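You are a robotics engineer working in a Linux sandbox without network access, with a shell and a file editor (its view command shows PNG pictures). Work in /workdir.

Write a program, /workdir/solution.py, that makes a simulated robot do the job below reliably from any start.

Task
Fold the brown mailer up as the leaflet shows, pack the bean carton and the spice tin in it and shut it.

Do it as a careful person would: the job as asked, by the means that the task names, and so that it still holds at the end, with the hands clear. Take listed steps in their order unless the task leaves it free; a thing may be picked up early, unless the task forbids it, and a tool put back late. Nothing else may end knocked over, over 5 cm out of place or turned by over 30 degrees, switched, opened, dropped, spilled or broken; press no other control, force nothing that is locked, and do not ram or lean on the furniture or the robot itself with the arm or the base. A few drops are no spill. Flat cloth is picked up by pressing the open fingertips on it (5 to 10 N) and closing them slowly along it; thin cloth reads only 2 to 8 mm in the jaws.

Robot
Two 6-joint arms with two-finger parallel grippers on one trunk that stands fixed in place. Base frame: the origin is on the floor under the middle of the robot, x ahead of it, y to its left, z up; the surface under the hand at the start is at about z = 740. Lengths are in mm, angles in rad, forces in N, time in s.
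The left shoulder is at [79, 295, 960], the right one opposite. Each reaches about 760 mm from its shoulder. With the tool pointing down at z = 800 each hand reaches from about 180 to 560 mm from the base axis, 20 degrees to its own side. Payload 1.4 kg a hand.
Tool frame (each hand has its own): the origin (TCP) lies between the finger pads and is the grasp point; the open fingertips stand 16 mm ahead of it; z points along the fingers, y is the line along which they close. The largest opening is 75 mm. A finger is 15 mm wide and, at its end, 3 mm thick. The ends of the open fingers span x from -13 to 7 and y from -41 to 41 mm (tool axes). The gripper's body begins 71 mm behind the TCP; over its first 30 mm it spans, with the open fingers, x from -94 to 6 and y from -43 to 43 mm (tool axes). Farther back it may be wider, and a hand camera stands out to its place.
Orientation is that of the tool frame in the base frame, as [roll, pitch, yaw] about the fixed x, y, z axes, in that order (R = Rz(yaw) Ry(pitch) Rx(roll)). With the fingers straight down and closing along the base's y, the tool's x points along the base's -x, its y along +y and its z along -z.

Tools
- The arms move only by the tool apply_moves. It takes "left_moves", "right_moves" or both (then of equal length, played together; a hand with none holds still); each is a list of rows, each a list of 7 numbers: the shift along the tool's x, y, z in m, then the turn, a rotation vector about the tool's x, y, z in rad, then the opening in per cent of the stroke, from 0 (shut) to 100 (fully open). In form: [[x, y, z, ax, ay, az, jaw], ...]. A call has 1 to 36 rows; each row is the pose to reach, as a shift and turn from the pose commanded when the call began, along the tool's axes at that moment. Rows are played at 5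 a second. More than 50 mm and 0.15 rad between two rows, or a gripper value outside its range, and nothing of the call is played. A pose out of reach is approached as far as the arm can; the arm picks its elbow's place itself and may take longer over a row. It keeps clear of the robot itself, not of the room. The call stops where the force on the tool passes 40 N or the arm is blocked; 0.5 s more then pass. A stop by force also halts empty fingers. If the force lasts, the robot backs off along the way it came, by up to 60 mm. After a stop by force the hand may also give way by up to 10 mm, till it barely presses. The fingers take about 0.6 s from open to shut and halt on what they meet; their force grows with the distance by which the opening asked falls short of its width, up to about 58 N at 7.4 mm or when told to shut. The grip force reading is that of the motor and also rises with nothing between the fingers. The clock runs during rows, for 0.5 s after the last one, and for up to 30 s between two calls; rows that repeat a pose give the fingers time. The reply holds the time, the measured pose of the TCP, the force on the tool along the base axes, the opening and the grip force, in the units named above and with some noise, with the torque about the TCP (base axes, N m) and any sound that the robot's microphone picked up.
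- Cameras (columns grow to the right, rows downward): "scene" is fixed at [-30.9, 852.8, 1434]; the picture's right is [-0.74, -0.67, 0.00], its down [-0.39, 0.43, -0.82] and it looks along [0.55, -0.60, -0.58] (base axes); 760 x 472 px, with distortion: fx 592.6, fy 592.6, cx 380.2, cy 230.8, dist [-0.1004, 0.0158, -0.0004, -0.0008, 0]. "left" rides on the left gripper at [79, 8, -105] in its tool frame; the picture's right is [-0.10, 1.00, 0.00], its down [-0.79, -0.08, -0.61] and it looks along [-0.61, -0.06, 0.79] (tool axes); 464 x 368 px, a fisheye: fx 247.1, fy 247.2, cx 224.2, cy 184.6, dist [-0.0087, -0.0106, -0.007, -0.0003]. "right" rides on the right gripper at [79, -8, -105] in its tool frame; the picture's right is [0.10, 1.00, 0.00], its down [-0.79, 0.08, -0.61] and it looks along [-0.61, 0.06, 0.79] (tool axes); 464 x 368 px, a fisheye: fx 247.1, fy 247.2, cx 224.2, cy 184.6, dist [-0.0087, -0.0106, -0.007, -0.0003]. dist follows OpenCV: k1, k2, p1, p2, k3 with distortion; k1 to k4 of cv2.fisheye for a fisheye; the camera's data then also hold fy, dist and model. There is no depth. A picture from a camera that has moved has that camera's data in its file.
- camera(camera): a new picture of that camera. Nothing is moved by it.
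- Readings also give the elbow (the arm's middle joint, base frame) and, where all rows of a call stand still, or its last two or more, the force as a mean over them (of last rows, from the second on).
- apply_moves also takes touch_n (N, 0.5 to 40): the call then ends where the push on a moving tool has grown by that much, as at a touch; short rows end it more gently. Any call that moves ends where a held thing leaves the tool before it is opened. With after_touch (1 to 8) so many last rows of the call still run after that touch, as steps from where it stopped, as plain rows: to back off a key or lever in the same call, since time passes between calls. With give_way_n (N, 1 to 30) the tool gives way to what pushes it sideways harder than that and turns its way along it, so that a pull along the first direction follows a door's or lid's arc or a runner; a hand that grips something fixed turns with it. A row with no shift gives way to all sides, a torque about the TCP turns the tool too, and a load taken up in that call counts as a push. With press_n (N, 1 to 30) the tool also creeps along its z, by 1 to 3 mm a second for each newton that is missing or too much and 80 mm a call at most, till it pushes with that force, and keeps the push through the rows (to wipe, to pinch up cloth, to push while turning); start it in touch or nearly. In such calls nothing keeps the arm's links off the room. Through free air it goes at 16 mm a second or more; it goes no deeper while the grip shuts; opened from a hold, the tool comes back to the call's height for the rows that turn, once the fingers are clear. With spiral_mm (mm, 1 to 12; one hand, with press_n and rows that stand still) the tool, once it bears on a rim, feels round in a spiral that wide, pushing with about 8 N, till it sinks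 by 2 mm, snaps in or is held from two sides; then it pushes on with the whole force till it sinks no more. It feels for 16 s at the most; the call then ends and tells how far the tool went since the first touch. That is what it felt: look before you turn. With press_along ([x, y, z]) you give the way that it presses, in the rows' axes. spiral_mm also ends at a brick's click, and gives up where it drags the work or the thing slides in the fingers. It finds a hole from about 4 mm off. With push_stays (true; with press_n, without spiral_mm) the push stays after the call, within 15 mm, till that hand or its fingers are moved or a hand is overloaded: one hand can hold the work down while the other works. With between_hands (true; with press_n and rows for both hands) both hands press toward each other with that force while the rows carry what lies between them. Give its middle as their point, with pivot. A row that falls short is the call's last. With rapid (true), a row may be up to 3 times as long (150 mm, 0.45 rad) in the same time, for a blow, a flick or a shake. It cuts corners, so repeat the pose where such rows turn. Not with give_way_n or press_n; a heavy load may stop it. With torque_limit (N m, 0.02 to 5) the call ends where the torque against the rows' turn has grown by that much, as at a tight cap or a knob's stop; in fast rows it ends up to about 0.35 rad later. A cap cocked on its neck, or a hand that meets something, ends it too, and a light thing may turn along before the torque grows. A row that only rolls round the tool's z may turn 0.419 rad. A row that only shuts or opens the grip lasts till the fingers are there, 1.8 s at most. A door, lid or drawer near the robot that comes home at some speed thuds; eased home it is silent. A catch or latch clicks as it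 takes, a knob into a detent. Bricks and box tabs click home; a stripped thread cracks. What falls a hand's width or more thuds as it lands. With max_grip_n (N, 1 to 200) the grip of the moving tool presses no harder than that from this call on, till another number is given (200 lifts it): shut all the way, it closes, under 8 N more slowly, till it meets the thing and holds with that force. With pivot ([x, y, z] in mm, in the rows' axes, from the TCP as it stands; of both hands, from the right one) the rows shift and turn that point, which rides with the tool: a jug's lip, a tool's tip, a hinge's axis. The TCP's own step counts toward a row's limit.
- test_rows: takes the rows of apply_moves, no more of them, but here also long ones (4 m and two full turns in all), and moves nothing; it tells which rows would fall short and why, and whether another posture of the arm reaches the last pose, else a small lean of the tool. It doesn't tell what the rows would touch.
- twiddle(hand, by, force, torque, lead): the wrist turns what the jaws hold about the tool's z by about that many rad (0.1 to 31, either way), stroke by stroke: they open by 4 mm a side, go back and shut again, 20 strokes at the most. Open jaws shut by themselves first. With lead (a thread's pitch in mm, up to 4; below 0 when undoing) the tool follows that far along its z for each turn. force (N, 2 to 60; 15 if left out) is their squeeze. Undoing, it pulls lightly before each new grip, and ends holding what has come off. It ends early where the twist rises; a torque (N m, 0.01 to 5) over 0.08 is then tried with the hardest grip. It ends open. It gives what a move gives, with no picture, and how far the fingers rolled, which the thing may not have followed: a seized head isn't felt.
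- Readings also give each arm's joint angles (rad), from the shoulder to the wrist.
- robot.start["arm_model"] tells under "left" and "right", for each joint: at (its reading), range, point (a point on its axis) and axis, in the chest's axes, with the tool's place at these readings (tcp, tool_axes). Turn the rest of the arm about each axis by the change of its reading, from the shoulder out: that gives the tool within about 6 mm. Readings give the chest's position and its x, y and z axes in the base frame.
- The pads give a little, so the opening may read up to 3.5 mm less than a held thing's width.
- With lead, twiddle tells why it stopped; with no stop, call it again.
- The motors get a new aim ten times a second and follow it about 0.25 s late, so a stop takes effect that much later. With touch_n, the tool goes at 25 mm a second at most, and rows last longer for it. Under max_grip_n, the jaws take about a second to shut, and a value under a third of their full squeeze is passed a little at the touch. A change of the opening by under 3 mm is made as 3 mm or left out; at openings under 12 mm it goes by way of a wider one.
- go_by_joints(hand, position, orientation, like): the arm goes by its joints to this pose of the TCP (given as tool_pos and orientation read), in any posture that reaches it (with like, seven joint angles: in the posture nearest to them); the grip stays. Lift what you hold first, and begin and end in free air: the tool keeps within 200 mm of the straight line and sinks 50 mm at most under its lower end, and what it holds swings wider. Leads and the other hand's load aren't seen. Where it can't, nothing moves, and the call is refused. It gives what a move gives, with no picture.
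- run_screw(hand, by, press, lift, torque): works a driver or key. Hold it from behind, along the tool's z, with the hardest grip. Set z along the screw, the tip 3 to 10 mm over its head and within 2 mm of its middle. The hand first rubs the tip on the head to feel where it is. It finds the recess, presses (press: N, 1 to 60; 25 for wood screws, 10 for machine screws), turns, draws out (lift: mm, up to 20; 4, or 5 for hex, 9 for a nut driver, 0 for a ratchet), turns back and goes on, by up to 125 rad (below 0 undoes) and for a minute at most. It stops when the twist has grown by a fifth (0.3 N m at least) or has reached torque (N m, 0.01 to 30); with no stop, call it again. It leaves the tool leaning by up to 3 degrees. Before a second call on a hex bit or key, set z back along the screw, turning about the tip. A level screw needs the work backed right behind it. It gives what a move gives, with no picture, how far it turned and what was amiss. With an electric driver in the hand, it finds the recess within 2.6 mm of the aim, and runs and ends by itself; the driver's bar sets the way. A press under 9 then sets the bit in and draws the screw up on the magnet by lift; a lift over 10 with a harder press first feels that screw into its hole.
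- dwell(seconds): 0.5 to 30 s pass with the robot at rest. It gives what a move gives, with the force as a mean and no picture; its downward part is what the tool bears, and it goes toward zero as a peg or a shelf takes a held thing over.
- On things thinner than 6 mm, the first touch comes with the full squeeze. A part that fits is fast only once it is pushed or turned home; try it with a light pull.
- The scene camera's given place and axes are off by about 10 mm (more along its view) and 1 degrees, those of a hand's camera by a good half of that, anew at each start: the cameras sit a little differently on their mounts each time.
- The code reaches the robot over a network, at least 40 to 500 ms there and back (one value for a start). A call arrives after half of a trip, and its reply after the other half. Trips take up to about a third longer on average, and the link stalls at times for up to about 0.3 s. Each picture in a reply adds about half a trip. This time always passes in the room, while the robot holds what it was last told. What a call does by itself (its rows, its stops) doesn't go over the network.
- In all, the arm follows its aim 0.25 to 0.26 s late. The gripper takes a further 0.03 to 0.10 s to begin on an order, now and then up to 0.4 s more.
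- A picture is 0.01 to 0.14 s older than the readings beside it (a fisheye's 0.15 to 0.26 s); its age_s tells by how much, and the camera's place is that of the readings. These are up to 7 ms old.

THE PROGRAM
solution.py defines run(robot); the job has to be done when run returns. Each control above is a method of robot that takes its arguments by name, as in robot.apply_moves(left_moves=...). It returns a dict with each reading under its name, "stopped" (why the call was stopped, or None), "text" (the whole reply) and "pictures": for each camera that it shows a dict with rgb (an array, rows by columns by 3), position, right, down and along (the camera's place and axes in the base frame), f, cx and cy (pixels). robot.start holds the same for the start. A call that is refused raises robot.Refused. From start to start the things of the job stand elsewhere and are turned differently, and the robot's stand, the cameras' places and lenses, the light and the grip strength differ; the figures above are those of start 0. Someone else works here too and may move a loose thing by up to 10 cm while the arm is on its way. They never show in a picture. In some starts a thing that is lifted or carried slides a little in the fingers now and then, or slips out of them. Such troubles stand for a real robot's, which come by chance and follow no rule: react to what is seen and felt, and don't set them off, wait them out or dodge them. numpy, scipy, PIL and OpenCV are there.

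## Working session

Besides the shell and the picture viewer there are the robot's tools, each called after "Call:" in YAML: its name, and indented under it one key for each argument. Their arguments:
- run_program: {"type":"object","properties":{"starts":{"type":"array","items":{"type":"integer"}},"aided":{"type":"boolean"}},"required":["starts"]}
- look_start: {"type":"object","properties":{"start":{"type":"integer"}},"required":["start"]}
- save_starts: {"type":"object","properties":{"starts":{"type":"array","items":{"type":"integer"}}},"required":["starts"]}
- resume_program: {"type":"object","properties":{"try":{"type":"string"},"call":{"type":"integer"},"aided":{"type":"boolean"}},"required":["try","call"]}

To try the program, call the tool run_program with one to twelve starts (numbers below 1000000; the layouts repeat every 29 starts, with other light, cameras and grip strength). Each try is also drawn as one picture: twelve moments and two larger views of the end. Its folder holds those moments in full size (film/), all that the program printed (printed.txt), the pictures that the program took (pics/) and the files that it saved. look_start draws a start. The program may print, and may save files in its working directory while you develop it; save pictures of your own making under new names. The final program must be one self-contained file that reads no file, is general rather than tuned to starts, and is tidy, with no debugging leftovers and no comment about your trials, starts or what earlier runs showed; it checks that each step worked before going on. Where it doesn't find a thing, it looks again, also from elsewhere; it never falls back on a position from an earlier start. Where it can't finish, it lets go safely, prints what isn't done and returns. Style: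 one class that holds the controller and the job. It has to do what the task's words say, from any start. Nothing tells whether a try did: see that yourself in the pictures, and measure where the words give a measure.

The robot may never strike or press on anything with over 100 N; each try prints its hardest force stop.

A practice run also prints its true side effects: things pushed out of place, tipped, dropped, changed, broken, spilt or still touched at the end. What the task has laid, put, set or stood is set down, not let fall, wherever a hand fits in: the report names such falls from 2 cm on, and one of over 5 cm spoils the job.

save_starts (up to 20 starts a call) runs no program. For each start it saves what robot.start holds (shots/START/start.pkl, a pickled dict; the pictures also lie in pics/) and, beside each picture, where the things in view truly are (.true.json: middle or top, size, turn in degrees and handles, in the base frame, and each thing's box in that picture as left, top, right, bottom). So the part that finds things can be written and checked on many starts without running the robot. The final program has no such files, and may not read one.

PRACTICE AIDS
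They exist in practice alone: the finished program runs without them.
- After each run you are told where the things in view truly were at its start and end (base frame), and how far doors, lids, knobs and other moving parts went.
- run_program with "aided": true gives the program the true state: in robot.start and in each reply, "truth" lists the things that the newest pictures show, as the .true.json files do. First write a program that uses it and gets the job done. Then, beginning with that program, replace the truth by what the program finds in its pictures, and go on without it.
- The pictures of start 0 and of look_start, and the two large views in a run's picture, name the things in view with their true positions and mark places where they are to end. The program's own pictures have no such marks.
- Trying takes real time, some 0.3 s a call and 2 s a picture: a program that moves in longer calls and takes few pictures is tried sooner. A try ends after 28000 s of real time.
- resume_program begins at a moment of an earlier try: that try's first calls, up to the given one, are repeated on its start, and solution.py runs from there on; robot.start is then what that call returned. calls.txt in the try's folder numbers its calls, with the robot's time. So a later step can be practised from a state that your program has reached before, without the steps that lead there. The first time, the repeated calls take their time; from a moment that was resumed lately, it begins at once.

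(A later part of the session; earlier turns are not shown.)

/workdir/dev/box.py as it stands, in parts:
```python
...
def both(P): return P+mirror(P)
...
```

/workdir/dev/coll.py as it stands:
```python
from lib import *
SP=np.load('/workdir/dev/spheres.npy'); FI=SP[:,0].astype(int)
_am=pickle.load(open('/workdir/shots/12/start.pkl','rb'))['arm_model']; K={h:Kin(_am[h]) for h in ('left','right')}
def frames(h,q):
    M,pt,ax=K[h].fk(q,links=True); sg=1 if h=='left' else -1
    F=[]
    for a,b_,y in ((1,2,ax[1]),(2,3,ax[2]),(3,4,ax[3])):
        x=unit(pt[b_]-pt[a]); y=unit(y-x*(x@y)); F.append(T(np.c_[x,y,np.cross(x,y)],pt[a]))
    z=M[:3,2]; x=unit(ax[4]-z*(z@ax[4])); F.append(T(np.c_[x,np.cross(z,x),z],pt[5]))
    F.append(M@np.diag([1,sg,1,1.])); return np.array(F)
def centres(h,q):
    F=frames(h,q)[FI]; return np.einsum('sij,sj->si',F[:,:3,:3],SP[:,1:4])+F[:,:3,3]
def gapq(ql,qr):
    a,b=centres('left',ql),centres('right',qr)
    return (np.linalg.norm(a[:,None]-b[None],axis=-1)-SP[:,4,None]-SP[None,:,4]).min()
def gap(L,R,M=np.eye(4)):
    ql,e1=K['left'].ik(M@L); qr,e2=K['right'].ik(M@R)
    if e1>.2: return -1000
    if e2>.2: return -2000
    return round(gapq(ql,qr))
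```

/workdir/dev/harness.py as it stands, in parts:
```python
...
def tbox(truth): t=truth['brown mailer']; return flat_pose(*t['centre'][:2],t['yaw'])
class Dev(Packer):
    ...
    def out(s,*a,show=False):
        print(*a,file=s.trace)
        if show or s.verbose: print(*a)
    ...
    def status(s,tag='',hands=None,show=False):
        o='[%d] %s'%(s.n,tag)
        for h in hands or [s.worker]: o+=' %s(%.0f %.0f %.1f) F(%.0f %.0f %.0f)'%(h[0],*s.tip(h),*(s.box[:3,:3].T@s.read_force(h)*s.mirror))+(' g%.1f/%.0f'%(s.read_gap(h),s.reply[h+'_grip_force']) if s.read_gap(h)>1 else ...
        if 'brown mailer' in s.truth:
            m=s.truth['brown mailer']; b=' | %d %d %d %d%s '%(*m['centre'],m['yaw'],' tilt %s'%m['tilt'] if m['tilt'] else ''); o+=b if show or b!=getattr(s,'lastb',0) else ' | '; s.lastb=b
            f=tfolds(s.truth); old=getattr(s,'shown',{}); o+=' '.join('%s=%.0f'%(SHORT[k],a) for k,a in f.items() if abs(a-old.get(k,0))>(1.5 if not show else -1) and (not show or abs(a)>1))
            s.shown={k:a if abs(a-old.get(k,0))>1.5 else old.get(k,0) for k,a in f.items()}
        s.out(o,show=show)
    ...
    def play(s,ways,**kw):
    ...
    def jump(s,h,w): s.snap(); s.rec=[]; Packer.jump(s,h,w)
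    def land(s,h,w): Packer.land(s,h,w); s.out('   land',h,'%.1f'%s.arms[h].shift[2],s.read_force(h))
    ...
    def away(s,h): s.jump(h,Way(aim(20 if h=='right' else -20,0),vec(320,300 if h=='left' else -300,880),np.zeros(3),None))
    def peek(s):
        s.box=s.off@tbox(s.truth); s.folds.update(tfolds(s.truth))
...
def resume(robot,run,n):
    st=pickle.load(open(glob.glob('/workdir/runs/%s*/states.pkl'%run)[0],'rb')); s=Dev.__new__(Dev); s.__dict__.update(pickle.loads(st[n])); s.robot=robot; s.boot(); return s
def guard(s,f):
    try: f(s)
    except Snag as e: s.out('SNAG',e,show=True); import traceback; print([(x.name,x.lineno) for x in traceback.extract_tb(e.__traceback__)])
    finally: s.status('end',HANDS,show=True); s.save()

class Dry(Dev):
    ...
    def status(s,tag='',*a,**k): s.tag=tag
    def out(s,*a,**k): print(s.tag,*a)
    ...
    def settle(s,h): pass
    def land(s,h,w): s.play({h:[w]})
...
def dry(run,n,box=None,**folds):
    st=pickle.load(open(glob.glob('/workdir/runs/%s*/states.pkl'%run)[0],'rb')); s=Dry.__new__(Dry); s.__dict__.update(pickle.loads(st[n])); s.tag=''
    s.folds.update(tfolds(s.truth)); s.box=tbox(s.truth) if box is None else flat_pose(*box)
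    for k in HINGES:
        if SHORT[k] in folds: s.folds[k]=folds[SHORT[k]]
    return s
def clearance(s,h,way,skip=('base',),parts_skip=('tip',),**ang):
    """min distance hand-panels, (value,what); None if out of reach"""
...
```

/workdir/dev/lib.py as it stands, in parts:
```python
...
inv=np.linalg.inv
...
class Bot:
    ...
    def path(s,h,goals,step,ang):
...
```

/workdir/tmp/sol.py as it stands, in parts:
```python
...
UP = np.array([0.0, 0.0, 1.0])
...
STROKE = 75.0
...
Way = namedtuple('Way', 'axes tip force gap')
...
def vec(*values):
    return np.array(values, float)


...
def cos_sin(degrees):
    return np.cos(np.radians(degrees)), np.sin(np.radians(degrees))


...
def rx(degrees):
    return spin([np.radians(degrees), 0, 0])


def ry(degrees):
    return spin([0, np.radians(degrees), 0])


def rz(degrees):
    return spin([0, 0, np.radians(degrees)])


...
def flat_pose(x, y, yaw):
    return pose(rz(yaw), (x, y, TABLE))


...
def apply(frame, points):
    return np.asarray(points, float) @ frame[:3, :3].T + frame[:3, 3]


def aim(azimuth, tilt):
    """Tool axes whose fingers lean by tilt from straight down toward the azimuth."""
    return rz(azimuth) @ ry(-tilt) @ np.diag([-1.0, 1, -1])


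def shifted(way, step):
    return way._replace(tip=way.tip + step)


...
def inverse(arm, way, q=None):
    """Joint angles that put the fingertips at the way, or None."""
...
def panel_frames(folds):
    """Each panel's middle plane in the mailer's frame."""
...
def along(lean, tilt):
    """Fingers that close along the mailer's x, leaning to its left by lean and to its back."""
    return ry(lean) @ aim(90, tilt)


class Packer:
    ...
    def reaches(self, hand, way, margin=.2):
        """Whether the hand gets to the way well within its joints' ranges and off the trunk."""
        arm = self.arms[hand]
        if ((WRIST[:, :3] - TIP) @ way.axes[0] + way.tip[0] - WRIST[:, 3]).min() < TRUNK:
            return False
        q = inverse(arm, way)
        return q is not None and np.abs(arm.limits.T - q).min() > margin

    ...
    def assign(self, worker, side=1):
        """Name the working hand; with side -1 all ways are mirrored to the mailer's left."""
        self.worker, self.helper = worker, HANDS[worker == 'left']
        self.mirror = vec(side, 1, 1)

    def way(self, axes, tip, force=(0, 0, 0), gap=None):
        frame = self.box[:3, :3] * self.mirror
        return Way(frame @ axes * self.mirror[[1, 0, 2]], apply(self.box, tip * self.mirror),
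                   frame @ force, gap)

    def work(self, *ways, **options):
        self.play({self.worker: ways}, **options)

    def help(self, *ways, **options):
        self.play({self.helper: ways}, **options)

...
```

```bash
cd /workdir/tmp; cat > k5.py <<'EOF'
import sys; sys.path.insert(0,'/workdir/dev')
from harness import *
import coll, itertools
s=dry('093',335,tuck=80); s.assign('right')
def wingway(s,phi,lid,g,flip,r,psi,gap,d=46,back=3):
    f=dict(s.folds); f['lid']=lid; f['wing',1]=phi; F=panel_frames(f); L=F['lid'][:3,:3]@ry(-psi)
    c,sn=cos_sin(g); z=vec(-sn,-c,0); y=vec(0,0,flip); R=L@np.c_[np.cross(y,z),y,z]
    return s.way(R,apply(F['wing',1],(92+d,129.6+r,-back))-L[:,2]*gap/2,gap=gap)
for box in [(430,0,-90),(415,0,-90),(430,0,-105)]:
    s.box=flat_pose(*box); best=[]
    H={}
    for nm,ax,tip in (('fw25b',aim(0,25),(-45,-61.6,3)),):
        c,q=clearance(s,'left',s.way(ax,tip,gap=4),skip=('base','front')); print('  helper',nm,c); 
        if q is not None: H[nm]=q
    for g,flip,psi in itertools.product((45,60,75),(1,-1),(0,15,30)):
        o=[];gaps={k:999 for k in H}
        for phi,lid,ps,gap,back in ((0,8,psi,0,20),(0,8,psi,0,3),(45,15,psi,20,3),(90,8,psi,70,3),(125,0,psi,70,3),(160,5,0,22,3)):
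            (v,w),q=clearance(s,'right',wingway(s,phi,lid,g,flip,62,ps,gap,back=back),skip=('base','wingR')+(('lid',) if phi>150 else ()),lid=lid,wingR=phi)
            o.append((v,w,phi))
            if q is None: break
            for k in H: gaps[k]=min(gaps[k],round(coll.gapq(H[k],q)))
        if min(o)[0]>-20: print(box,g,flip,psi,sorted(o)[:2],gaps)
EOF
python3 k5.py
```

```text
  helper fw25b (-19, 'wrist-tuck')
(430, 0, -90) 45 1 0 [(-1, 'fing-tuck', 125), (-1, 'fing-tuck', 160)] {'fw25b': 56}
(430, 0, -90) 45 1 15 [(-1, 'fing-tuck', 125), (-1, 'fing-tuck', 160)] {'fw25b': 56}
(430, 0, -90) 45 1 30 [(-1, 'fing-tuck', 125), (-1, 'fing-tuck', 160)] {'fw25b': 56}
(430, 0, -90) 45 -1 0 [(7, 'limit', 160), (10, 'limit', 125)] {'fw25b': 86}
(430, 0, -90) 60 1 0 [(-1, 'fing-tuck', 160), (1, 'fing-tuck', 125)] {'fw25b': 68}
(430, 0, -90) 60 1 15 [(-1, 'fing-tuck', 160), (2, 'fing-tuck', 125)] {'fw25b': 68}
(430, 0, -90) 60 1 30 [(-1, 'fing-tuck', 160), (2, 'fing-tuck', 125)] {'fw25b': 68}
(430, 0, -90) 60 -1 0 [(5, 'limit', 160), (10, 'limit', 125)] {'fw25b': 89}
(430, 0, -90) 75 1 0 [(1, 'fing-tuck', 160), (8, 'limit', 0)] {'fw25b': 74}
(430, 0, -90) 75 1 15 [(1, 'fing-tuck', 160), (15, 'limit', 0)] {'fw25b': 74}
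(430, 0, -90) 75 1 30 [(1, 'fing-tuck', 160), (9, 'limit', 45)] {'fw25b': 74}
  helper fw25b (-18, 'wrist-tuck')
(415, 0, -90) 45 1 0 [(-1, 'fing-tuck', 125), (-1, 'fing-tuck', 160)] {'fw25b': 56}
(415, 0, -90) 45 1 15 [(-1, 'fing-tuck', 125), (-1, 'fing-tuck', 160)] {'fw25b': 56}
(415, 0, -90) 45 1 30 [(-1, 'fing-tuck', 125), (-1, 'fing-tuck', 160)] {'fw25b': 56}
(415, 0, -90) 45 -1 0 [(6, 'limit', 160), (10, 'limit', 125)] {'fw25b': 86}
(415, 0, -90) 60 1 0 [(-1, 'fing-tuck', 160), (1, 'fing-tuck', 125)] {'fw25b': 68}
(415, 0, -90) 60 1 15 [(-1, 'fing-tuck', 160), (2, 'fing-tuck', 125)] {'fw25b': 68}
(415, 0, -90) 60 1 30 [(-1, 'fing-tuck', 160), (2, 'fing-tuck', 125)] {'fw25b': 68}
(415, 0, -90) 60 -1 0 [(5, 'limit', 160), (10, 'limit', 125)] {'fw25b': 89}
(415, 0, -90) 75 1 0 [(1, 'fing-tuck', 160), (8, 'limit', 0)] {'fw25b': 74}
(415, 0, -90) 75 1 15 [(1, 'fing-tuck', 160), (15, 'limit', 0)] {'fw25b': 74}
(415, 0, -90) 75 1 30 [(1, 'fing-tuck', 160), (7, 'limit', 45)] {'fw25b': 74}
  helper fw25b (-27, 'wrist-tuck')
(430, 0, -105) 45 1 0 [(-1, 'fing-tuck', 125), (-1, 'fing-tuck', 160)] {'fw25b': 64}
(430, 0, -105) 45 1 15 [(-1, 'fing-tuck', 125), (-1, 'fing-tuck', 160)] {'fw25b': 64}
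(430, 0, -105) 45 1 30 [(-1, 'fing-tuck', 125), (-1, 'fing-tuck', 160)] {'fw25b': 64}
(430, 0, -105) 60 1 0 [(-1, 'fing-tuck', 160), (1, 'fing-tuck', 125)] {'fw25b': 73}
(430, 0, -105) 60 1 15 [(-1, 'fing-tuck', 160), (2, 'fing-tuck', 125)] {'fw25b': 73}
(430, 0, -105) 60 1 30 [(-1, 'fing-tuck', 160), (2, 'fing-tuck', 125)] {'fw25b': 73}
(430, 0, -105) 75 1 0 [(1, 'fing-tuck', 160), (15, 'limit', 0)] {'fw25b': 76}
(430, 0, -105) 75 1 15 [(1, 'fing-tuck', 160), (14, 'limit', 45)] {'fw25b': 76}
```

```bash
cd /workdir/tmp; cat > k6.py <<'EOF'
exec(open('k5.py').read().split('for box in')[0])
print(coll.SP[5:].round())
s.box=flat_pose(430,0,-90)
for tl in (25,35,45):
  for flip in (0,180):
   for lean in (0,6):
    w=s.way(rx(-lean)@aim(0,tl)@rz(flip),(-30 if tl>25 else -45,-61.6,3),gap=4)
    for lid in (8,0):
        c,q=clearance(s,'left',w,skip=('base','front'),lid=lid,tuck=90,wingL=90); print(tl,flip,lean,lid,c,end=' ')
    print(None if q is None else np.degrees(q))
q=inverse(s.arms['left'],s.way(aim(0,25),(-45,-61.6,3))); print(np.c_[apply(inv(s.box),coll.centres('left',q)),coll.SP[:,4]][5:])
EOF
python3 k6.py
```

```text
[[   1.   88.   -8.   19.   48.]
 [   1.  160.    2.   16.   33.]
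 [   1.  214.    2.   11.   44.]
 [   1.  240.   -9.   14.   36.]
 [   2.   11.   -8.   -0.   43.]
 [   2.   12.    4.   -5.   45.]
 [   2.   78.   -0.   34.   32.]
 [   2.  103.    1.   24.   32.]
 [   3.   96.   37.  -30.   -5.]
 [   3.   11.   10.  -23.   21.]
 [   3.   -1.    7.  -49.   25.]
 [   3.   -5.    2.  -21.   29.]
 [   3.   -4.    1.    0.   10.]
 [   4.  -90.  -35.  -78.   10.]
 [   4.  -47.  -49.  -84.    2.]
 [   4.    3.  -44.  -78.    2.]
 [   4.  -95.   30.  -69.    7.]
 [   4.  -44.   27.  -76.    4.]
 [   4.    3.   36.  -78.    5.]
 [   4.   28.  -12. -124.   -4.]
 [   4.   65.   -4. -117.    3.]
 [   4.   90.    8. -122.   14.]
 [   4.  -50.   -7.  -27.    3.]
 [   4.    4.    0.  -43.    5.]
 [   4.  -16.   10.  -19.    5.]
 [   4.  -21.  -13.    5.    4.]
 [   4.   15.   -7.    4.    5.]]
25 0 0 8 (-10, 'wrist-tuck') 25 0 0 0 (-15, 'wrist-tuck') [ 36.  36. 110.  18.  70. -52.]
25 0 6 8 (-20, 'wrist-tuck') 25 0 6 0 (-26, 'wrist-tuck') [ 34.  40. 104.  26.  66. -52.]
25 180 0 8 (-3, 'limit') 25 180 0 0 (-3, 'limit') [ 23.  38. 122.  10.  67. 116.]
25 180 6 8 (-2, 'limit') 25 180 6 0 (-2, 'limit') [ 22.  40. 116.  19.  65. 115.]
35 0 0 8 (-12, 'wrist-tuck') 35 0 0 0 (-17, 'wrist-tuck') [ 34.  35. 116.   8.  61. -51.]
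35 0 6 8 (-21, 'wrist-tuck') 35 0 6 0 (-27, 'wrist-tuck') [ 32.  39. 109.  16.  58. -51.]
35 180 0 8 (-3, 'limit') 35 180 0 0 (-3, 'limit') [ 22.  41. 124.  -0.  58. 116.]
35 180 6 8 (-3, 'limit') 35 180 6 0 (-3, 'limit') [ 21.  43. 119.   9.  56. 116.]
45 0 0 8 (-16, 'wrist-tuck') 45 0 0 0 (-11, 'wrist-tuck') [ 30.  35. 122.  -4.  52. -51.]
45 0 6 8 (-23, 'wrist-tuck') 45 0 6 0 (-20, 'wrist-tuck') [ 28.  38. 116.   5.  49. -51.]
45 180 0 8 (-5, 'body-table') 45 180 0 0 (-5, 'body-table') [ 19.  46. 126. -10.  48. 116.]
45 180 6 8 (-10, 'body-table') 45 180 6 0 (-10, 'body-table') [ 18.  47. 122.  -1.  46. 116.]
[[-145. -168.  387.   48.]
 [-124. -122.  336.   33.]
 [-103.  -93.  294.   44.]
 [ -81.  -82.  279.   36.]
 [ -78.  -76.  252.   43.]
 [ -90.  -71.  248.   45.]
 [ -43.  -14.  227.   32.]
 [ -38.   -6.  202.   32.]
 [   5.  -10.  222.   -5.]
 [ -59.  -59.  184.   21.]
 [ -79.  -67.  204.   25.]
 [ -73.  -67.  175.   29.]
 [ -64.  -66.  156.   10.]
 [   2.  -96.  129.   10.]
 [ -40. -110.  115.    2.]
 [ -83. -105.   89.    2.]
 [  10.  -31.  122.    7.]
 [ -39.  -34.  107.    4.]
 [ -83.  -25.   90.    5.]
 [-125.  -74.  121.   -4.]
 [-156.  -66.   99.    3.]
 [-180.  -53.   92.   14.]
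 [ -13.  -69.   65.    3.]
 [ -69.  -61.   58.    5.]
 [ -41.  -52.   43.    5.]
 [ -26.  -74.   24.    4.]
 [ -59.  -69.   10.    5.]]
```

```bash
cd /workdir; cat >> src/10_model.py <<'EOF'


def in_plane(slant):
    """Fingers that straddle the lid or the tuck from above, slanting in from its right side."""
    return rz(-slant) @ np.array([[1.0, 0, 0], [0, 0, -1], [0, 1, 0]])


Item = namedtuple('Item', 'name size hand tilt berth lean squeeze')
ITEMS = (Item('spice tin', (76, 50, 18), 'right', 22, (57, 4, 90), 9, 16),
         Item('bean carton', (110, 55, 23), 'left', 22, (-29, 17, 0), -17, 11))
EOF
cat > src/60_close.py <<'EOF'

    # ---- Packing

    def pick(self, item, place):
        """Take an item that lies at the place across its width; gives its pose from the tips."""
        hand = item.hand
        for flip, lean in [(flip, lean) for lean in (0, 8, -8, 16, -16) for flip in (0, 180)]:
            axes = place[:3, :3] @ rz(flip) @ rx(lean) @ aim(0, item.tilt)
            way = Way(axes, place[:3, 3], np.zeros(3), STROKE)
            if self.reaches(hand, way) and self.reaches(hand, shifted(way, 60 * UP)):
                break
        self.jump(hand, shifted(way, 70 * UP))
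        self.play({hand: [shifted(way, 40 * UP)]}, hold=2)
        self.land(hand, way)
        self.play({hand: [shifted(way, 3 * UP)]})
        self.play({hand: [shifted(way, 3 * UP)._replace(gap=0)]}, hold=4, max_grip_n=item.squeeze)
        self.play({hand: [shifted(way, 60 * UP)._replace(gap=0)]}, step=12)

    def stow(self, item):
        """Set the item that its hand holds down on the mailer's floor."""
        self.assign(item.hand)
        x, y, yaw = item.berth
        axes = rz(yaw) @ rx(item.lean) @ aim(0, item.tilt)
        low = 6 + item.size[1] / 2 * cos_sin(abs(item.lean))[1]
        back = rz(yaw) @ rx(item.lean) @ UP * (1, 1, 0) * .5
        self.work(self.way(axes, vec(x, y, 105) + 100 * back), self.way(axes, vec(x, y, 30) + 25 * back))
        self.work(self.way(axes, (x, y, low)), self.way(axes, (x, y, 6)), step=4, hold=1)
        self.work(self.way(axes, (x, y, 6), gap=item.size[1] + 8), hold=3, max_grip_n=200)
        self.work(self.way(axes, vec(x, y, 30) + 25 * back), self.way(axes, vec(x, y, 105) + 100 * back), step=15)

    # ---- Shutting

    def hold_front(self, push=18):
        """Hold the mailer down by its front wall with the helping hand."""
        axes = aim(0, 42)
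        grip = vec(-32, -61.6, 40)
        self.jump(self.helper, self.way(axes, grip - 110 * axes[:, 2]))
        self.help(self.way(axes, grip - 60 * axes[:, 2], gap=40), self.way(axes, grip), hold=1)
        self.help(self.way(axes, grip, gap=0), hold=3, max_grip_n=40)
        self.settle(self.helper)
        arm = self.arms[self.helper]
        self.help(arm.way._replace(tip=arm.way.tip + arm.shift, force=-push * UP))
        self.pinned = push

    def leave_front(self):
        arm = self.arms[self.helper]
        self.pinned = None
        eased = arm.way._replace(tip=arm.way.tip + arm.shift, force=np.zeros(3))
        self.help(eased)
        self.help(eased._replace(gap=36), hold=2, max_grip_n=200)
        self.help(shifted(eased, -120 * eased.axes[:, 2])._replace(gap=36))

    def fold_wing(self, target):
        """Sweep a wing in with one finger, then pinch it toward the lid with both."""
        def outside(angle, gap, push=1, off=3.5):
            lean = 12 * push * max(0, cos_sin(angle)[0])
            frames = panel_frames({**self.folds, 'lid': self.folds['lid'] + lean, ('wing', 1): angle})
            lid, wing = frames['lid'][:3, :3], frames['wing', 1]
            return self.way(lid @ in_plane(60), apply(wing, (136, 194, -off)) - lid[:, 2] * gap / 2,
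                            4 * push * wing[:3, 2], gap)

        def pinch(angle):
            c, s = cos_sin(angle)
            lid, gap = panel_frames(self.folds)['lid'], 3.1 + 44 * s
            return self.way(lid[:3, :3] @ in_plane(60), apply(lid, (92 + 44 * c, 194, gap / 2 - 1.5)),
                            gap=gap)

        clear = outside(0, 0, 0, 25)
        self.work(shifted(clear, -50 * clear.axes[:, 2]), clear)
        self.work(*[outside(a, np.interp(a, [40, 100], [0, 52]), min(1, a / 18))
                    for a in range(0, 126, 12)], step=10, hold=1)
        for angle in (132, (132 + target) / 2, target):
            self.work(pinch(angle), step=5, hold=2)
        self.work(outside(125, 52, .5), hold=2)
        self.work(outside(95, 60, 0), outside(70, 60, 0, 15), step=12)
        self.work(shifted(outside(70, 60, 0, 15), -70 * clear.axes[:, 2]))

    def on_tuck(self, lid, angle, reach, roll=None, off=0, push=0, gap=None):
        tuck = panel_frames({**self.folds, 'lid': lid, 'tuck': angle})['tuck']
        axes = rx(90 + (lid + angle if roll is None else roll)) @ in_plane(45)
        return self.way(axes, apply(tuck, (40, 249.3 + reach, -off)), push * tuck[:3, 2], gap)

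    def bend_tuck(self, roll=75):
        """Turn the tuck over between the fingers."""
        lid, tuck = self.folds['lid'], self.folds['tuck']
        start = self.on_tuck(lid, tuck, 28, gap=50)
        self.work(shifted(start, -70 * start.axes[:, 2]), start, hold=1)
        self.work(start._replace(gap=6), hold=3)
        for share in (.33, .67, 1):
            lean = lid - 12 * share
            self.work(self.on_tuck(lean, tuck + share * (roll - lid + 12 - tuck), 28), step=6, hold=1)
        self.work(self.on_tuck(lid, .55 * (roll - lid), 28), step=8)
        end = self.on_tuck(lid, .55 * (roll - lid), 28, gap=40)
        self.work(end, hold=1)
        self.work(shifted(end, -70 * end.axes[:, 2]))
EOF
cat > tmp/d.py <<'EOF'
import sys; sys.path.insert(0,'/workdir/dev')
from harness import *
s=dry('093',335,box=(440,-6,-90))
for it in ITEMS:
    s.away('left'); s.away('right'); t=s.truth[it.name]; s.pick(it,flat_pose(*t['centre'][:2],t['yaw']))
    s.assign(it.hand); x,y,yaw=it.berth; s.jump(it.hand,s.way(rz(yaw)@rx(it.lean)@aim(0,it.tilt),(x,y-30,150))); s.stow(it)
for hand,side in (('left',-1),('right',1)):
    s.away('left'); s.away('right'); s.assign(hand,side); s.hold_front(); s.jump(hand,s.way(rx(98)@in_plane(60),(200,75,165))); print('wing'); s.fold_wing(158); s.folds['wing',side]=90
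    if side>0: print('tuck'); s.bend_tuck()
    s.leave_front()
EOF
cd tmp; python3 -c "
import numpy as np
exec(open('d.py').read().split('s=dry')[0]); print(in_plane(60).round(2), np.linalg.det(in_plane(60)))"; python3 d.py
```

```text
[[ 0.  0. -1.]
 [-1.  0. -0.]
 [ 0.  1.  0.]] 1.0
stow:664      ! r body-tuck -1@[ 65  4 105.] r body-lid -1@[61 4 55.] r wrist-tuck -29@[59 4 30.] r body-wingR -1@[61 4 55.]
stow:665      ! r wrist-tuck -28@[59 4 27.] r wrist-lid -3@[57 4 6.]
stow:666      ! r wrist-tuck -25@[57 4 6.]Traceback (most recent call last):
  File "/workdir/tmp/d.py", line 6, in <module>
    s.assign(it.hand); x,y,yaw=it.berth; s.jump(it.hand,s.way(rz(yaw)@rx(it.lean)@aim(0,it.tilt),(x,y-30,150))); s.stow(it)
                                         ~~~~~~^^^^^^^^^^^^^^^^^^^^^^^^^^^^^^^^^^^^^^^^^^^^^^^^^^^^^^^^^^^^^^^^
  File "/workdir/dev/harness.py", line 80, in jump
    def jump(s,h,w): s.snap(); s.rec=[]; Packer.jump(s,h,w)
                                         ~~~~~~~~~~~^^^^^^^
  File "sol.py", line 392, in jump
    raise Snag('a pose is out of reach')
harness.Snag: a pose is out of reach
```

```bash
cd /workdir; python3 - <<'EOF'
import re
p='src/10_model.py'; s=open(p).read()
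s=s.replace("rz(-slant) @ np.array([[1.0, 0, 0], [0, 0, -1], [0, 1, 0]])","rz(-slant) @ rx(90)")
s=s.replace("'right', 22, (57, 4, 90), 9, 16)","'right', 35, (57, 4, 90), -9, 16)").replace("(-29, 17, 0), -17, 11)","(-29, 17, 0), 17, 11)")
open(p,'w').write(s)
p='src/60_close.py'; s=open(p).read()
a=s.index("        back = rz(yaw)"); b=s.index("    # ---- Shutting")
s=s[:a]+'''        above = [self.way(axes, tip) for tip in
                 (vec(.8 * x, -40, 125), vec(.85 * x, -15, 90), vec(.95 * x, y - 10, 40))]
        self.work(*above, self.way(axes, (x, y, low + 5)), step=15)
        self.work(self.way(axes, (x, y, 6)), step=4, hold=1)
        self.work(self.way(axes, (x, y, 6), gap=item.size[1] + 8), hold=3, max_grip_n=200)
        self.work(*above[::-1], step=15)

'''+s[b:]
open(p,'w').write(s)
EOF
cd tmp; sed -i 's/(x,y-30,150)/(x,-40,125)/' d.py; python3 d.py
```

```text
stow:665      ! l wrist-tuck -4@[-29 17 19.]
stow:666      ! l wrist-tuck -3@[-29 17 16.]
stow:667      ! l wrist-tuck -2@[-29 17  6.]
stow:668      ! l wrist-tuck 0@[-29 14 17.]
wing
wing
tuck
```

```bash
cd /workdir; cat > solution.py <<'EOF'
import sys; sys.path.insert(0,'/workdir/dev')
from harness import *
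def items(s): s.out({n:(s.truth[n]['centre'],s.truth[n]['yaw'],s.truth[n]['tilt'],apply(inv(tbox(s.truth)),s.truth[n]['centre']).round().tolist()) for n in ('spice tin','bean carton')},show=True)
def job(s):
    s.assign('right'); s.work(s.way(along(0,25),(230,-60,130),gap=75))
    s.assign('left',-1); s.work(s.way(along(0,25),(230,-60,130),gap=75))
    for it,side in zip(ITEMS,(1,-1)):
        s.peek(); t=s.truth[it.name]; s.pick(it,flat_pose(*t['centre'][:2],t['yaw']))
        s.assign(it.hand); x,y,yaw=it.berth; axes=rz(yaw)@rx(it.lean)@aim(0,it.tilt)
        s.jump(it.hand,s.way(axes,(side*200,-50,140))); s.work(s.way(axes,(side*200,-50,140),gap=0)); items(s)
        s.stow(it); s.work(s.way(axes,(side*220,-50,140))); items(s)
    s.peek(); s.status('packed',show=True)
    s.assign('left',-1); s.hold_front(); s.peek()
    s.jump(s.worker,s.way(rx(98)@in_plane(60),(230,75,185))); s.fold_wing(158); s.status('wing',show=True)
def run(robot): guard(resume(robot,'093',335),job)
EOF
```

```text
(no output)
```

Call:
resume_program:
  try: "093_start12"
  call: 335
  aided: true

```text
start 12: the program ran to its end; ended at 721 s after 49 calls; force stops 0; side effects: sampler front is still touched; picture: runs/094_start12/film.png
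truly, at the start (base frame, mm): brown mailer middle [376.0, -12.0, 741.0], turned -94.0 degrees; bean carton middle [499.0, 350.0, 751.0], turned -21.0 degrees; brown mailer inside top [380.0, -13.0, 743.0], turned -94.0 degrees; spice tin middle [559.0, -252.0, 749.0], turned -167.0 degrees; brown mailer right inner wall middle [361.0, -223.0, 741.0], turned to 0.0 degrees (shut 90.0, open 0.0); brown mailer right wall top middle [364.0, -187.0, 741.0], turned to 0.0 degrees (shut 90.0, open 0.0); brown mailer right outer wall middle [367.0, -149.0, 741.0], turned to 0.0 degrees (shut 90.0, open 0.0); brown mailer right front ear middle [273.0, -133.0, 741.0], turned to -0.0 degrees (shut 90.0, open 0.0); brown mailer left inner wall middle [391.0, 199.0, 741.0], turned to 0.0 degrees (shut 90.0, open 0.0); brown mailer right back ear middle [461.0, -146.0, 741.0], turned to 0.0 degrees (shut 90.0, open 0.0); brown mailer left wall top middle [388.0, 162.0, 741.0], turned to 0.0 degrees (shut 90.0, open 0.0); brown mailer left front ear middle [291.0, 122.0, 741.0], turned to -0.0 degrees (shut 90.0, open 0.0)
truly, at the end (base frame, mm): brown mailer middle [447.0, -12.0, 742.0], turned -90.0 degrees; bean carton middle [464.0, 21.0, 755.0], turned -91.0 degrees; brown mailer inside top [451.0, -12.0, 743.0], turned -90.0 degrees; spice tin middle [449.0, -68.0, 752.0], turned 179.0 degrees; brown mailer front wall middle [385.0, -13.0, 775.0], turned to 89.6 degrees (shut 90.0, open 0.0); brown mailer right front ear middle [413.0, -113.0, 774.0], turned to 89.6 degrees (shut 90.0, open 0.0); brown mailer right wall top middle [447.0, -113.0, 810.0], turned to 80.7 degrees (shut 90.0, open 0.0); brown mailer right outer wall middle [447.0, -116.0, 776.0],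 turned to 89.7 degrees (shut 90.0, open 0.0); brown mailer right back ear middle [481.0, -112.0, 774.0], turned to 89.6 degrees (shut 90.0, open 0.0); brown mailer left lid wing middle [478.0, 82.0, 868.0], turned to 85.5 degrees (shut 90.0, open 0.0); brown mailer back wall middle [509.0, -12.0, 776.0], turned to 89.9 degrees (shut 90.0, open 0.0); brown mailer left front ear middle [413.0, 88.0, 774.0], turned to 89.5 degrees (shut 90.0, open 0.0); brown mailer lid middle [503.0, -12.0, 869.0], turned to 5.1 degrees (shut 90.0, open 0.0); brown mailer left inner wall middle [447.0, 84.0, 777.0], turned to 95.1 degrees (shut 90.0, open 0.0); brown mailer left wall top middle [447.0, 88.0, 810.0], turned to 84.2 degrees (shut 90.0, open 0.0); brown mailer left outer wall middle [447.0, 91.0, 776.0], turned to 89.6 degrees (shut 90.0, open 0.0)
truly, parts that move: brown mailer right inner wall turns from 90 (shut) to 0 (open) degrees: 0 at the start, -0.8 to 101.1 on the way, 98.6 at the end; brown mailer right wall top turns from 90 (shut) to 0 (open) degrees: 0 at the start, -0.1 to 99 on the way, 80.7 at the end; brown mailer right outer wall turns from 90 (shut) to 0 (open) degrees: 0 at the start, 0 to 90.1 on the way, 89.7 at the end; brown mailer right front ear turns from 90 (shut) to 0 (open) degrees: -0 at the start, -0 to 89.7 on the way, 89.6 at the end; brown mailer left inner wall turns from 90 (shut) to 0 (open) degrees: 0 at the start, -1 to 121.5 on the way, 95.1 at the end; brown mailer right back ear turns from 90 (shut) to 0 (open) degrees: 0 at the start, 0 to 89.7 on the way, 89.6 at the end; brown mailer left wall top turns from 90 (shut) to 0 (open) degrees: 0 at the start, 0 to 84.5 on the way, 84.2 at the end; brown mailer left front ear turns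 from 90 (shut) to 0 (open) degrees: -0 at the start, -0 to 98 on the way, 89.5 at the end
{'spice tin': ([384.0, -207.0, 886.0], 177.0, 11, [203.0, -57.0, 146.0]), 'bean carton': ([508.0, 351.0, 751.0], -21.0, 0, [-359.0, 48.0, 11.0])}
{'spice tin': ([448.0, -67.0, 752.0], 179.0, 0, [55.0, 3.0, 12.0]), 'bean carton': ([508.0, 351.0, 751.0], -21.0, 0, [-363.0, 63.0, 11.0])}
{'spice tin': ([448.0, -67.0, 752.0], 179.0, 0, [55.0, 3.0, 12.0]), 'bean carton': ([383.0, 189.0, 885.0], -90.0, 17, [-201.0, -62.0, 145.0])}
{'spice tin': ([448.0, -67.0, 752.0], 179.0, 0, [55.0, 3.0, 12.0]), 'bean carton': ([462.0, 21.0, 754.0], -91.0, 0, [-33.0, 17.0, 14.0])}
[371] packed l(-220 -53 139.0) F(1 1 -0) g62.7/0 | 445 -12 741 -90 innerR=99 topR=81 outerR=90 fearR=90 innerL=95 bearR=90 topL=84 fearL=90 outerL=90 front=89 bearL=90 back=89 lid=5
[384] wing l(179 48 167.2) F(-1 -3 -0) g59.7/0 | 447 -12 742 -90 innerR=99 topR=81 outerR=90 fearR=90 innerL=95 bearR=90 topL=84 fearL=90 outerL=90 front=90 bearL=90 back=90 wingL=86 lid=5
[384] end l(179 48 167.2) F(-1 -3 -0) g59.7/0 r(-32 -66 34.0) F(-2 1 19) g2.7/33 | 447 -12 742 -90 innerR=99 topR=81 outerR=90 fearR=90 innerL=95 bearR=90 topL=84 fearL=90 outerL=90 front=90 bearL=90 back=90 wingL=86 lid=5
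```

```bash
cd /workdir; cat runs/094_start12/trace.txt | cut -c1-200
```

```text
[336] job:5 r(231 -63 128.9) F(-0 2 1) g74.9/0 | 
[337] job:6 l(233 -64 128.2) F(-1 2 -1) g74.9/0 | 
[339] pick:651 r(-473 70 37.6) F(1 -2 1) g74.9/0 | tuck=1
   land right 3.2 [-7.  2. 10.]
[344] pick:653 r(-472 72 1.8) F(0 -0 1) g74.9/0 | 
[345] pick:654 r(-472 71 1.9) F(-1 1 -0) g49.8/15 | 
[346] pick:655 r(-472 71 58.0) F(-0 2 -2) g49.8/15 | 
[348] job:10 r(202 -54 138.4) F(-1 2 -1) g49.8/15 | 
{'spice tin': ([384.0, -207.0, 886.0], 177.0, 11, [203.0, -57.0, 146.0]), 'bean carton': ([508.0, 351.0, 751.0], -21.0, 0, [-359.0, 48.0, 11.0])}
[349] stow:665 r(59 1 13.0) F(1 -2 0) g49.8/15 | 447 -10 741 -91 
[350] stow:666 r(58 2 8.1) F(0 -2 10) g49.8/15 | 
[351] stow:667 r(57 4 10.1) F(-0 0 0) g57.8/0 | 445 -12 741 -90 
[352] stow:668 r(48 -40 123.9) F(-0 1 -1) g57.8/0 | 
[353] job:11 r(221 -53 140.1) F(-1 2 0) g57.8/0 | 
{'spice tin': ([448.0, -67.0, 752.0], 179.0, 0, [55.0, 3.0, 12.0]), 'bean carton': ([508.0, 351.0, 751.0], -21.0, 0, [-363.0, 63.0, 11.0])}
[355] pick:651 l(-363 64 39.9) F(-0 -1 1) g74.9/0 | 
   land left 5.0 [-0. -0.  9.]
[362] pick:653 l(-362 64 2.1) F(-0 1 -2) g74.9/0 | 
[363] pick:654 l(-360 62 3.3) F(-0 1 -1) g54.3/14 | 
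[364] pick:655 l(-363 64 58.0) F(-0 1 -4) g54.3/13 | 
[366] job:10 l(-200 -58 137.3) F(0 3 -1) g54.3/14 | 
{'spice tin': ([448.0, -67.0, 752.0], 179.0, 0, [55.0, 3.0, 12.0]), 'bean carton': ([383.0, 189.0, 885.0], -90.0, 17, [-201.0, -62.0, 145.0])}
[367] stow:665 l(-31 13 17.2) F(-3 -3 0) g54.3/14 | lid=5
     ! l wrist-tuck -0@[-29 13 19.]
[368] stow:666 l(-30 14 10.8) F(-4 -5 20) g54.7/14 | 
[369] stow:667 l(-29 18 12.5) F(-4 -5 20) g62.3/0 | 
[370] stow:668 l(-24 -41 124.6) F(2 2 -0) g62.7/0 | 
[371] job:11 l(-220 -53 139.0) F(1 1 -0) g62.7/0 | 
{'spice tin': ([448.0, -67.0, 752.0], 179.0, 0, [55.0, 3.0, 12.0]), 'bean carton': ([462.0, 21.0, 754.0], -91.0, 0, [-33.0, 17.0, 14.0])}
[371] packed l(-220 -53 139.0) F(1 1 -0) g62.7/0 | 445 -12 741 -90 innerR=99 topR=81 outerR=90 fearR=90 innerL=95 bearR=90 topL=84 fearL=90 outerL=90 front=89 bearL=90 back=89 lid=5
[373] hold_front:677 r(-31 -63 37.8) F(-1 -2 2) g40.3/0 | 
[374] hold_front:678 r(-31 -60 38.2) F(-1 -1 2) g2.7/33 | 447 -13 741 -90 
[375] hold_front:681 r(-34 -64 34.2) F(-3 -1 20) g2.7/33 | 447 -13 742 -90 
[377] fold_wing:708 l(137 74 133.0) F(-0 2 0) | 
[378] fold_wing:709 l(70 46 136.4) F(1 -4 -0) g52.1/1 | 447 -12 742 -90 wingL=121 lid=1 tuck=-2
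[379] fold_wing:712 l(64 39 129.0) F(2 3 0) g35.7/0 | 447 -12 741 -90 wingL=133 lid=6
[380] fold_wing:712 l(59 45 129.6) F(2 -4 1) g27.0/0 | 447 -12 742 -90 wingL=146
[381] fold_wing:712 l(55 47 129.0) F(2 -3 1) g19.8/0 | 447 -12 741 -90 wingL=156
[382] fold_wing:713 l(68 45 132.7) F(-0 3 -1) g52.1/0 | 447 -12 742 -90 wingL=126 lid=4
[383] fold_wing:714 l(121 49 131.6) F(-1 -4 1) g59.7/0 | wingL=86
[384] fold_wing:715 l(179 48 167.2) F(-1 -3 -0) g59.7/0 | 
[384] wing l(179 48 167.2) F(-1 -3 -0) g59.7/0 | 447 -12 742 -90 innerR=99 topR=81 outerR=90 fearR=90 innerL=95 bearR=90 topL=84 fearL=90 outerL=90 front=90 bearL=90 back=90 wingL=86 lid=5
[384] end l(179 48 167.2) F(-1 -3 -0) g59.7/0 r(-32 -66 34.0) F(-2 1 19) g2.7/33 | 447 -12 742 -90 innerR=99 topR=81 outerR=90 fearR=90 innerL=95 bearR=90 topL=84 fearL=90 outerL=90 front=90 bearL=90 
```

```bash
cd /workdir; cat >> src/60_close.py <<'EOF'

    def crease_tuck(self, target):
        """Push the bent tuck on toward the lid with the fingertips."""
        lid, rest = self.folds['lid'], self.folds['tuck']
        self.work(self.on_tuck(lid, rest, 52, 15, 35, gap=0), hold=2)
        for angle in np.linspace(rest, target, 9):
            lean = np.interp(angle, [rest, rest + 15, 75, 110, 140], [0, 12, 14, 0, -12])
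            self.work(self.on_tuck(lid + lean, angle, np.interp(angle, [rest, 100], [52, 44]),
                                   np.interp(angle, [rest, 120], [15, 45]), 4,
                                   np.interp(angle, [rest, rest + 20], [0, 6.5])), step=5, hold=1)
        self.work(self.on_tuck(lid, 100, 44, 40, 4), self.on_tuck(lid, 60, 50, 30, 25), step=10)
EOF
cat > solution.py <<'EOF'
import sys; sys.path.insert(0,'/workdir/dev')
from harness import *
def job(s):
    s.work(s.way(rx(98)@in_plane(60),(260,20,190))); s.leave_front(); s.help(s.way(aim(0,42),(-220,-70,150)))
    s.peek(); s.assign('right',1); s.jump(s.worker,s.way(rx(98)@in_plane(60),(230,75,185))); s.hold_front(); s.peek()
    s.fold_wing(162); s.status('wing',show=True); s.peek()
    s.work(s.way(rx(98)@in_plane(45),(170,45,290))); s.bend_tuck(); s.status('bent',show=True); s.peek()
    s.crease_tuck(138); s.status('creased',show=True)
def run(robot): guard(resume(robot,'094',384),job)
EOF
```

```text
(no output)
```

Call:
resume_program:
  try: "094_start12"
  call: 384
  aided: true

```text
start 12: the program ran to its end; ended at 804 s after 38 calls; force stops 0; side effects: sampler front is still touched; sampler flap is still touched; sampler left dust is still touched; picture: runs/095_start12/film.png
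truly, at the start (base frame, mm): brown mailer middle [376.0, -12.0, 741.0], turned -94.0 degrees; bean carton middle [499.0, 350.0, 751.0], turned -21.0 degrees; brown mailer inside top [380.0, -13.0, 743.0], turned -94.0 degrees; spice tin middle [559.0, -252.0, 749.0], turned -167.0 degrees; brown mailer right inner wall middle [361.0, -223.0, 741.0], turned to 0.0 degrees (shut 90.0, open 0.0); brown mailer right wall top middle [364.0, -187.0, 741.0], turned to 0.0 degrees (shut 90.0, open 0.0); brown mailer right outer wall middle [367.0, -149.0, 741.0], turned to 0.0 degrees (shut 90.0, open 0.0); brown mailer right front ear middle [273.0, -133.0, 741.0], turned to -0.0 degrees (shut 90.0, open 0.0); brown mailer left inner wall middle [391.0, 199.0, 741.0], turned to 0.0 degrees (shut 90.0, open 0.0); brown mailer right back ear middle [461.0, -146.0, 741.0], turned to 0.0 degrees (shut 90.0, open 0.0); brown mailer left wall top middle [388.0, 162.0, 741.0], turned to 0.0 degrees (shut 90.0, open 0.0); brown mailer left front ear middle [291.0, 122.0, 741.0], turned to -0.0 degrees (shut 90.0, open 0.0)
truly, at the end (base frame, mm): brown mailer middle [457.0, -21.0, 742.0], turned -93.0 degrees; bean carton middle [477.0, 10.0, 756.0], turned -94.0 degrees; spice tin middle [457.0, -79.0, 753.0], turned 175.0 degrees; brown mailer front wall middle [393.0, -17.0, 775.0], turned to 86.8 degrees (shut 90.0, open 0.0); brown mailer tuck flap middle [437.0, -19.0, 932.0], turned to 34.6 degrees (shut 90.0, open 0.0); brown mailer left front ear middle [426.0, 81.0, 776.0], turned to 89.5 degrees (shut 90.0, open 0.0); brown mailer left inner wall middle [462.0, 76.0, 778.0], turned to 95.3 degrees (shut 90.0, open 0.0); brown mailer left wall top middle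 [461.0, 80.0, 811.0], turned to 84.1 degrees (shut 90.0, open 0.0); brown mailer left outer wall middle [462.0, 83.0, 777.0], turned to 89.6 degrees (shut 90.0, open 0.0); brown mailer left lid wing middle [473.0, 73.0, 853.0], turned to 84.7 degrees (shut 90.0, open 0.0); brown mailer right lid wing middle [463.0, -114.0, 853.0], turned to 87.7 degrees (shut 90.0, open 0.0); brown mailer lid middle [491.0, -22.0, 865.0], turned to 27.1 degrees (shut 90.0, open 0.0); brown mailer back wall middle [518.0, -24.0, 777.0], turned to 89.3 degrees (shut 90.0, open 0.0); brown mailer right front ear middle [415.0, -119.0, 776.0], turned to 89.5 degrees (shut 90.0, open 0.0); brown mailer right inner wall middle [451.0, -117.0, 778.0], turned to 97.0 degrees (shut 90.0, open 0.0); brown mailer right wall top middle [450.0, -121.0, 811.0], turned to 82.4 degrees (shut 90.0, open 0.0)
truly, parts that move: brown mailer right inner wall turns from 90 (shut) to 0 (open) degrees: 0 at the start, 0 to 98.7 on the way, 97 at the end; brown mailer right wall top turns from 90 (shut) to 0 (open) degrees: 0 at the start, 0 to 82.4 on the way, 82.4 at the end; brown mailer right outer wall turns from 90 (shut) to 0 (open) degrees: 0 at the start, 0 to 89.7 on the way, 89.6 at the end; brown mailer right front ear turns from 90 (shut) to 0 (open) degrees: -0 at the start, -0 to 89.6 on the way, 89.5 at the end; brown mailer left inner wall turns from 90 (shut) to 0 (open) degrees: 0 at the start, 0 to 95.3 on the way, 95.3 at the end; brown mailer right back ear turns from 90 (shut) to 0 (open) degrees: 0 at the start, 0 to 0 on the way, 0 at the end; brown mailer left wall top turns from 90 (shut) to 0 (open) degrees: 0 at the start, 0 to 84.3 on the way, 84.1 at the end; brown mailer left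 front ear turns from 90 (shut) to 0 (open) degrees: -0 at the start, -0 to 89.5 on the way, 89.5 at the end
[402] wing r(182 47 167.7) F(-2 -4 0) g60.0/0 | 448 -12 742 -90 innerR=97 topR=82 outerR=90 fearR=90 innerL=95 bearR=90 topL=84 fearL=90 outerL=90 front=90 bearL=90 back=90 wingL=86 lid=5 tuck=-1 wingR=88
  [407] ['the left forearm leant on something, up to 5 N']
  [408] ['the left forearm leant on something, up to 12 N', 'stopped in row 5 (right hand): the held thing left the tool; the commanded pose is now the measured one']
  [409] ['the left forearm leant on something, up to 26 N']
  [410] ['the left forearm leant on something, up to 27 N']
  [411] ['the left forearm leant on something, up to 12 N']
[411] bent r(88 -3 243.5) F(-2 1 0) g39.5/0 | 459 -21 741 -93 innerR=97 topR=82 outerR=90 fearR=90 innerL=95 bearR=90 topL=84 fearL=90 outerL=90 front=86 bearL=90 back=88 wingL=85 lid=18 tuck=46 wingR=88
[422] creased r(40 -11 220.9) F(0 -2 -1) | 457 -21 742 -93 tilt 1 innerR=97 topR=82 outerR=90 fearR=90 innerL=95 bearR=90 topL=84 fearL=90 outerL=90 front=87 bearL=90 back=89 wingL=85 lid=27 tuck=35 wingR=88
[422] end l(-36 -70 33.5) F(1 1 10) g2.3/32 r(40 -11 220.9) F(0 -2 -1) | 457 -21 742 -93 tilt 1 innerR=97 topR=82 outerR=90 fearR=90 innerL=95 bearR=90 topL=84 fearL=90 outerL=90 front=87 bearL=90 back=89 wingL=85 lid=27 tuck=35 wingR=88
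```

```bash
cd /workdir; cat runs/095_start12/trace.txt | cut -c1-170
```

```text
[385] job:4 l(260 20 190.0) F(2 3 -1) g59.7/0 | 
     ! l J6 lim 4@[-259  17 190.]
[386] leave_front:688 r(-28 -63 39.0) F(1 1 -3) g2.7/33 | 
[387] leave_front:689 r(-28 -61 40.6) F(1 3 -2) g35.3/0 | 447 -12 741 -90 
[388] leave_front:690 r(-110 -61 125.9) F(-0 0 -1) g35.3/0 | 
[389] job:4 r(-219 -69 148.6) F(1 -3 0) g35.3/0 | 
[392] hold_front:677 l(-33 -64 37.8) F(-1 -1 1) g40.7/0 | 
[393] hold_front:678 l(-32 -63 37.5) F(-1 -1 0) g2.7/33 | 448 -12 741 -90 lid=6
[394] hold_front:681 l(-36 -68 32.4) F(-0 0 21) g2.7/33 | 448 -12 742 -90 
[395] fold_wing:708 r(136 76 136.9) F(1 5 -1) | 
[396] fold_wing:709 r(69 45 134.1) F(3 -4 1) g52.1/0 | innerR=97 topR=82 lid=1 wingR=120
[397] fold_wing:712 r(65 40 129.4) F(2 -0 0) g36.1/1 | 448 -12 741 -90 lid=6 wingR=131
[398] fold_wing:712 r(59 42 129.0) F(3 -4 0) g26.6/0 | 448 -12 742 -90 lid=7 wingR=146
[399] fold_wing:712 r(53 49 129.8) F(2 -4 0) g14.8/1 | 448 -12 741 -90 wingR=163
[400] fold_wing:713 r(68 45 133.5) F(-0 3 -1) g52.1/0 | 448 -12 742 -90 lid=4 wingR=125
[401] fold_wing:714 r(122 49 132.5) F(-0 0 1) g60.0/0 | lid=5 wingR=88
[402] fold_wing:715 r(182 47 167.7) F(-2 -4 0) g60.0/0 | 
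[402] wing r(182 47 167.7) F(-2 -4 0) g60.0/0 | 448 -12 742 -90 innerR=97 topR=82 outerR=90 fearR=90 innerL=95 bearR=90 topL=84 fearL=90 outerL=90 front=90 bearL=90 back=
[403] job:7 r(169 46 288.9) F(-0 -3 -1) g60.0/0 | 
     ! r J4 lim 6@[170 40 290.]
[404] bend_tuck:726 r(41 48 213.9) F(1 0 1) g50.5/0 | 
[405] bend_tuck:727 r(40 49 211.5) F(1 -2 -0) g6.5/0 | 
[406] bend_tuck:730 r(43 39 207.2) F(1 1 1) g6.5/4 | 448 -12 741 -90 lid=11 tuck=9
  [407] ['the left forearm leant on something, up to 5 N']
[407] bend_tuck:730 r(43 46 205.1) F(2 2 1) g7.2/10 | 448 -12 742 -90 lid=6 tuck=40
  [408] ['the left forearm leant on something, up to 12 N', 'stopped in row 5 (right hand): the held thing left the tool; the commanded pose is now the measured one']
[408] bend_tuck:730 r(43 49 191.4) F(1 -0 0) g6.1/2 | 448 -13 741 -91 lid=8 tuck=64
  [409] ['the left forearm leant on something, up to 26 N']
[409] bend_tuck:731 r(52 28 190.1) F(-3 6 -16) g7.6/11 | 462 -28 747 -94 tilt 3 front=84 lid=27 tuck=26
  [410] ['the left forearm leant on something, up to 27 N']
[410] bend_tuck:733 r(43 25 200.3) F(-1 1 -5) g39.5/0 | 460 -22 741 -93 front=86 lid=19 tuck=44
  [411] ['the left forearm leant on something, up to 12 N']
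[411] bend_tuck:734 r(88 -3 243.5) F(-2 1 0) g39.5/0 | 459 -21 741 -93 tuck=46
     ! l wrist-tuck -6@[-38 -83 38.]
[411] bent r(88 -3 243.5) F(-2 1 0) g39.5/0 | 459 -21 741 -93 innerR=97 topR=82 outerR=90 fearR=90 innerL=95 bearR=90 topL=84 fearL=90 outerL=90 front=86 bearL=90 back=88
[412] crease_tuck:739 r(40 -0 236.6) F(1 -2 -0) | 
[413] crease_tuck:742 r(40 -13 210.9) F(-1 4 0) | 
[414] crease_tuck:742 r(42 -41 183.8) F(-0 3 4) | 459 -21 743 -93 tilt 1 lid=27 tuck=58
[415] crease_tuck:742 r(37 -39 176.8) F(0 0 9) | 459 -21 742 -93 tuck=62
     ! l body-tuck -1@[-37 -82 38.]
[416] crease_tuck:742 r(34 -31 176.3) F(2 -2 11) | 459 -21 741 -93 
[417] crease_tuck:742 r(32 -18 176.4) F(0 -3 9) | 
[418] crease_tuck:742 r(31 -7 176.4) F(-1 -2 9) | 
[419] crease_tuck:742 r(37 10 175.6) F(-1 -1 7) | 459 -21 742 -93 tuck=46
[420] crease_tuck:742 r(41 24 170.5) F(1 -4 7) | 459 -21 741 -93 tuck=51
[421] crease_tuck:742 r(40 36 168.3) F(-0 -2 7) | 459 -20 741 -93 
[422] crease_tuck:745 r(40 -11 220.9) F(0 -2 -1) | 457 -21 742 -93 tilt 1 tuck=35
[422] creased r(40 -11 220.9) F(0 -2 -1) | 457 -21 742 -93 tilt 1 innerR=97 topR=82 outerR=90 fearR=90 innerL=95 bearR=90 topL=84 fearL=90 outerL=90 front=87 bearL=90 bac
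[422] end l(-36 -70 33.5) F(1 1 10) g2.3/32 r(40 -11 220.9) F(0 -2 -1) | 457 -21 742 -93 tilt 1 innerR=97 topR=82 outerR=90 fearR=90 innerL=95 bearR=90 topL=84 fearL=90 o
```

```bash
cd /workdir; ls runs/095_start12/film; python3 -c "
import cv2
i=cv2.imread('runs/095_start12/film.png'); cv2.imwrite('tmp/a.png',i[400:])"
```

```text
00_618s.png
01_618s.png
02_651s.png
03_651s.png
04_687s.png
05_687s.png
06_725s.png
07_725s.png
08_763s.png
09_763s.png
10_804s.png
11_804s.png
```

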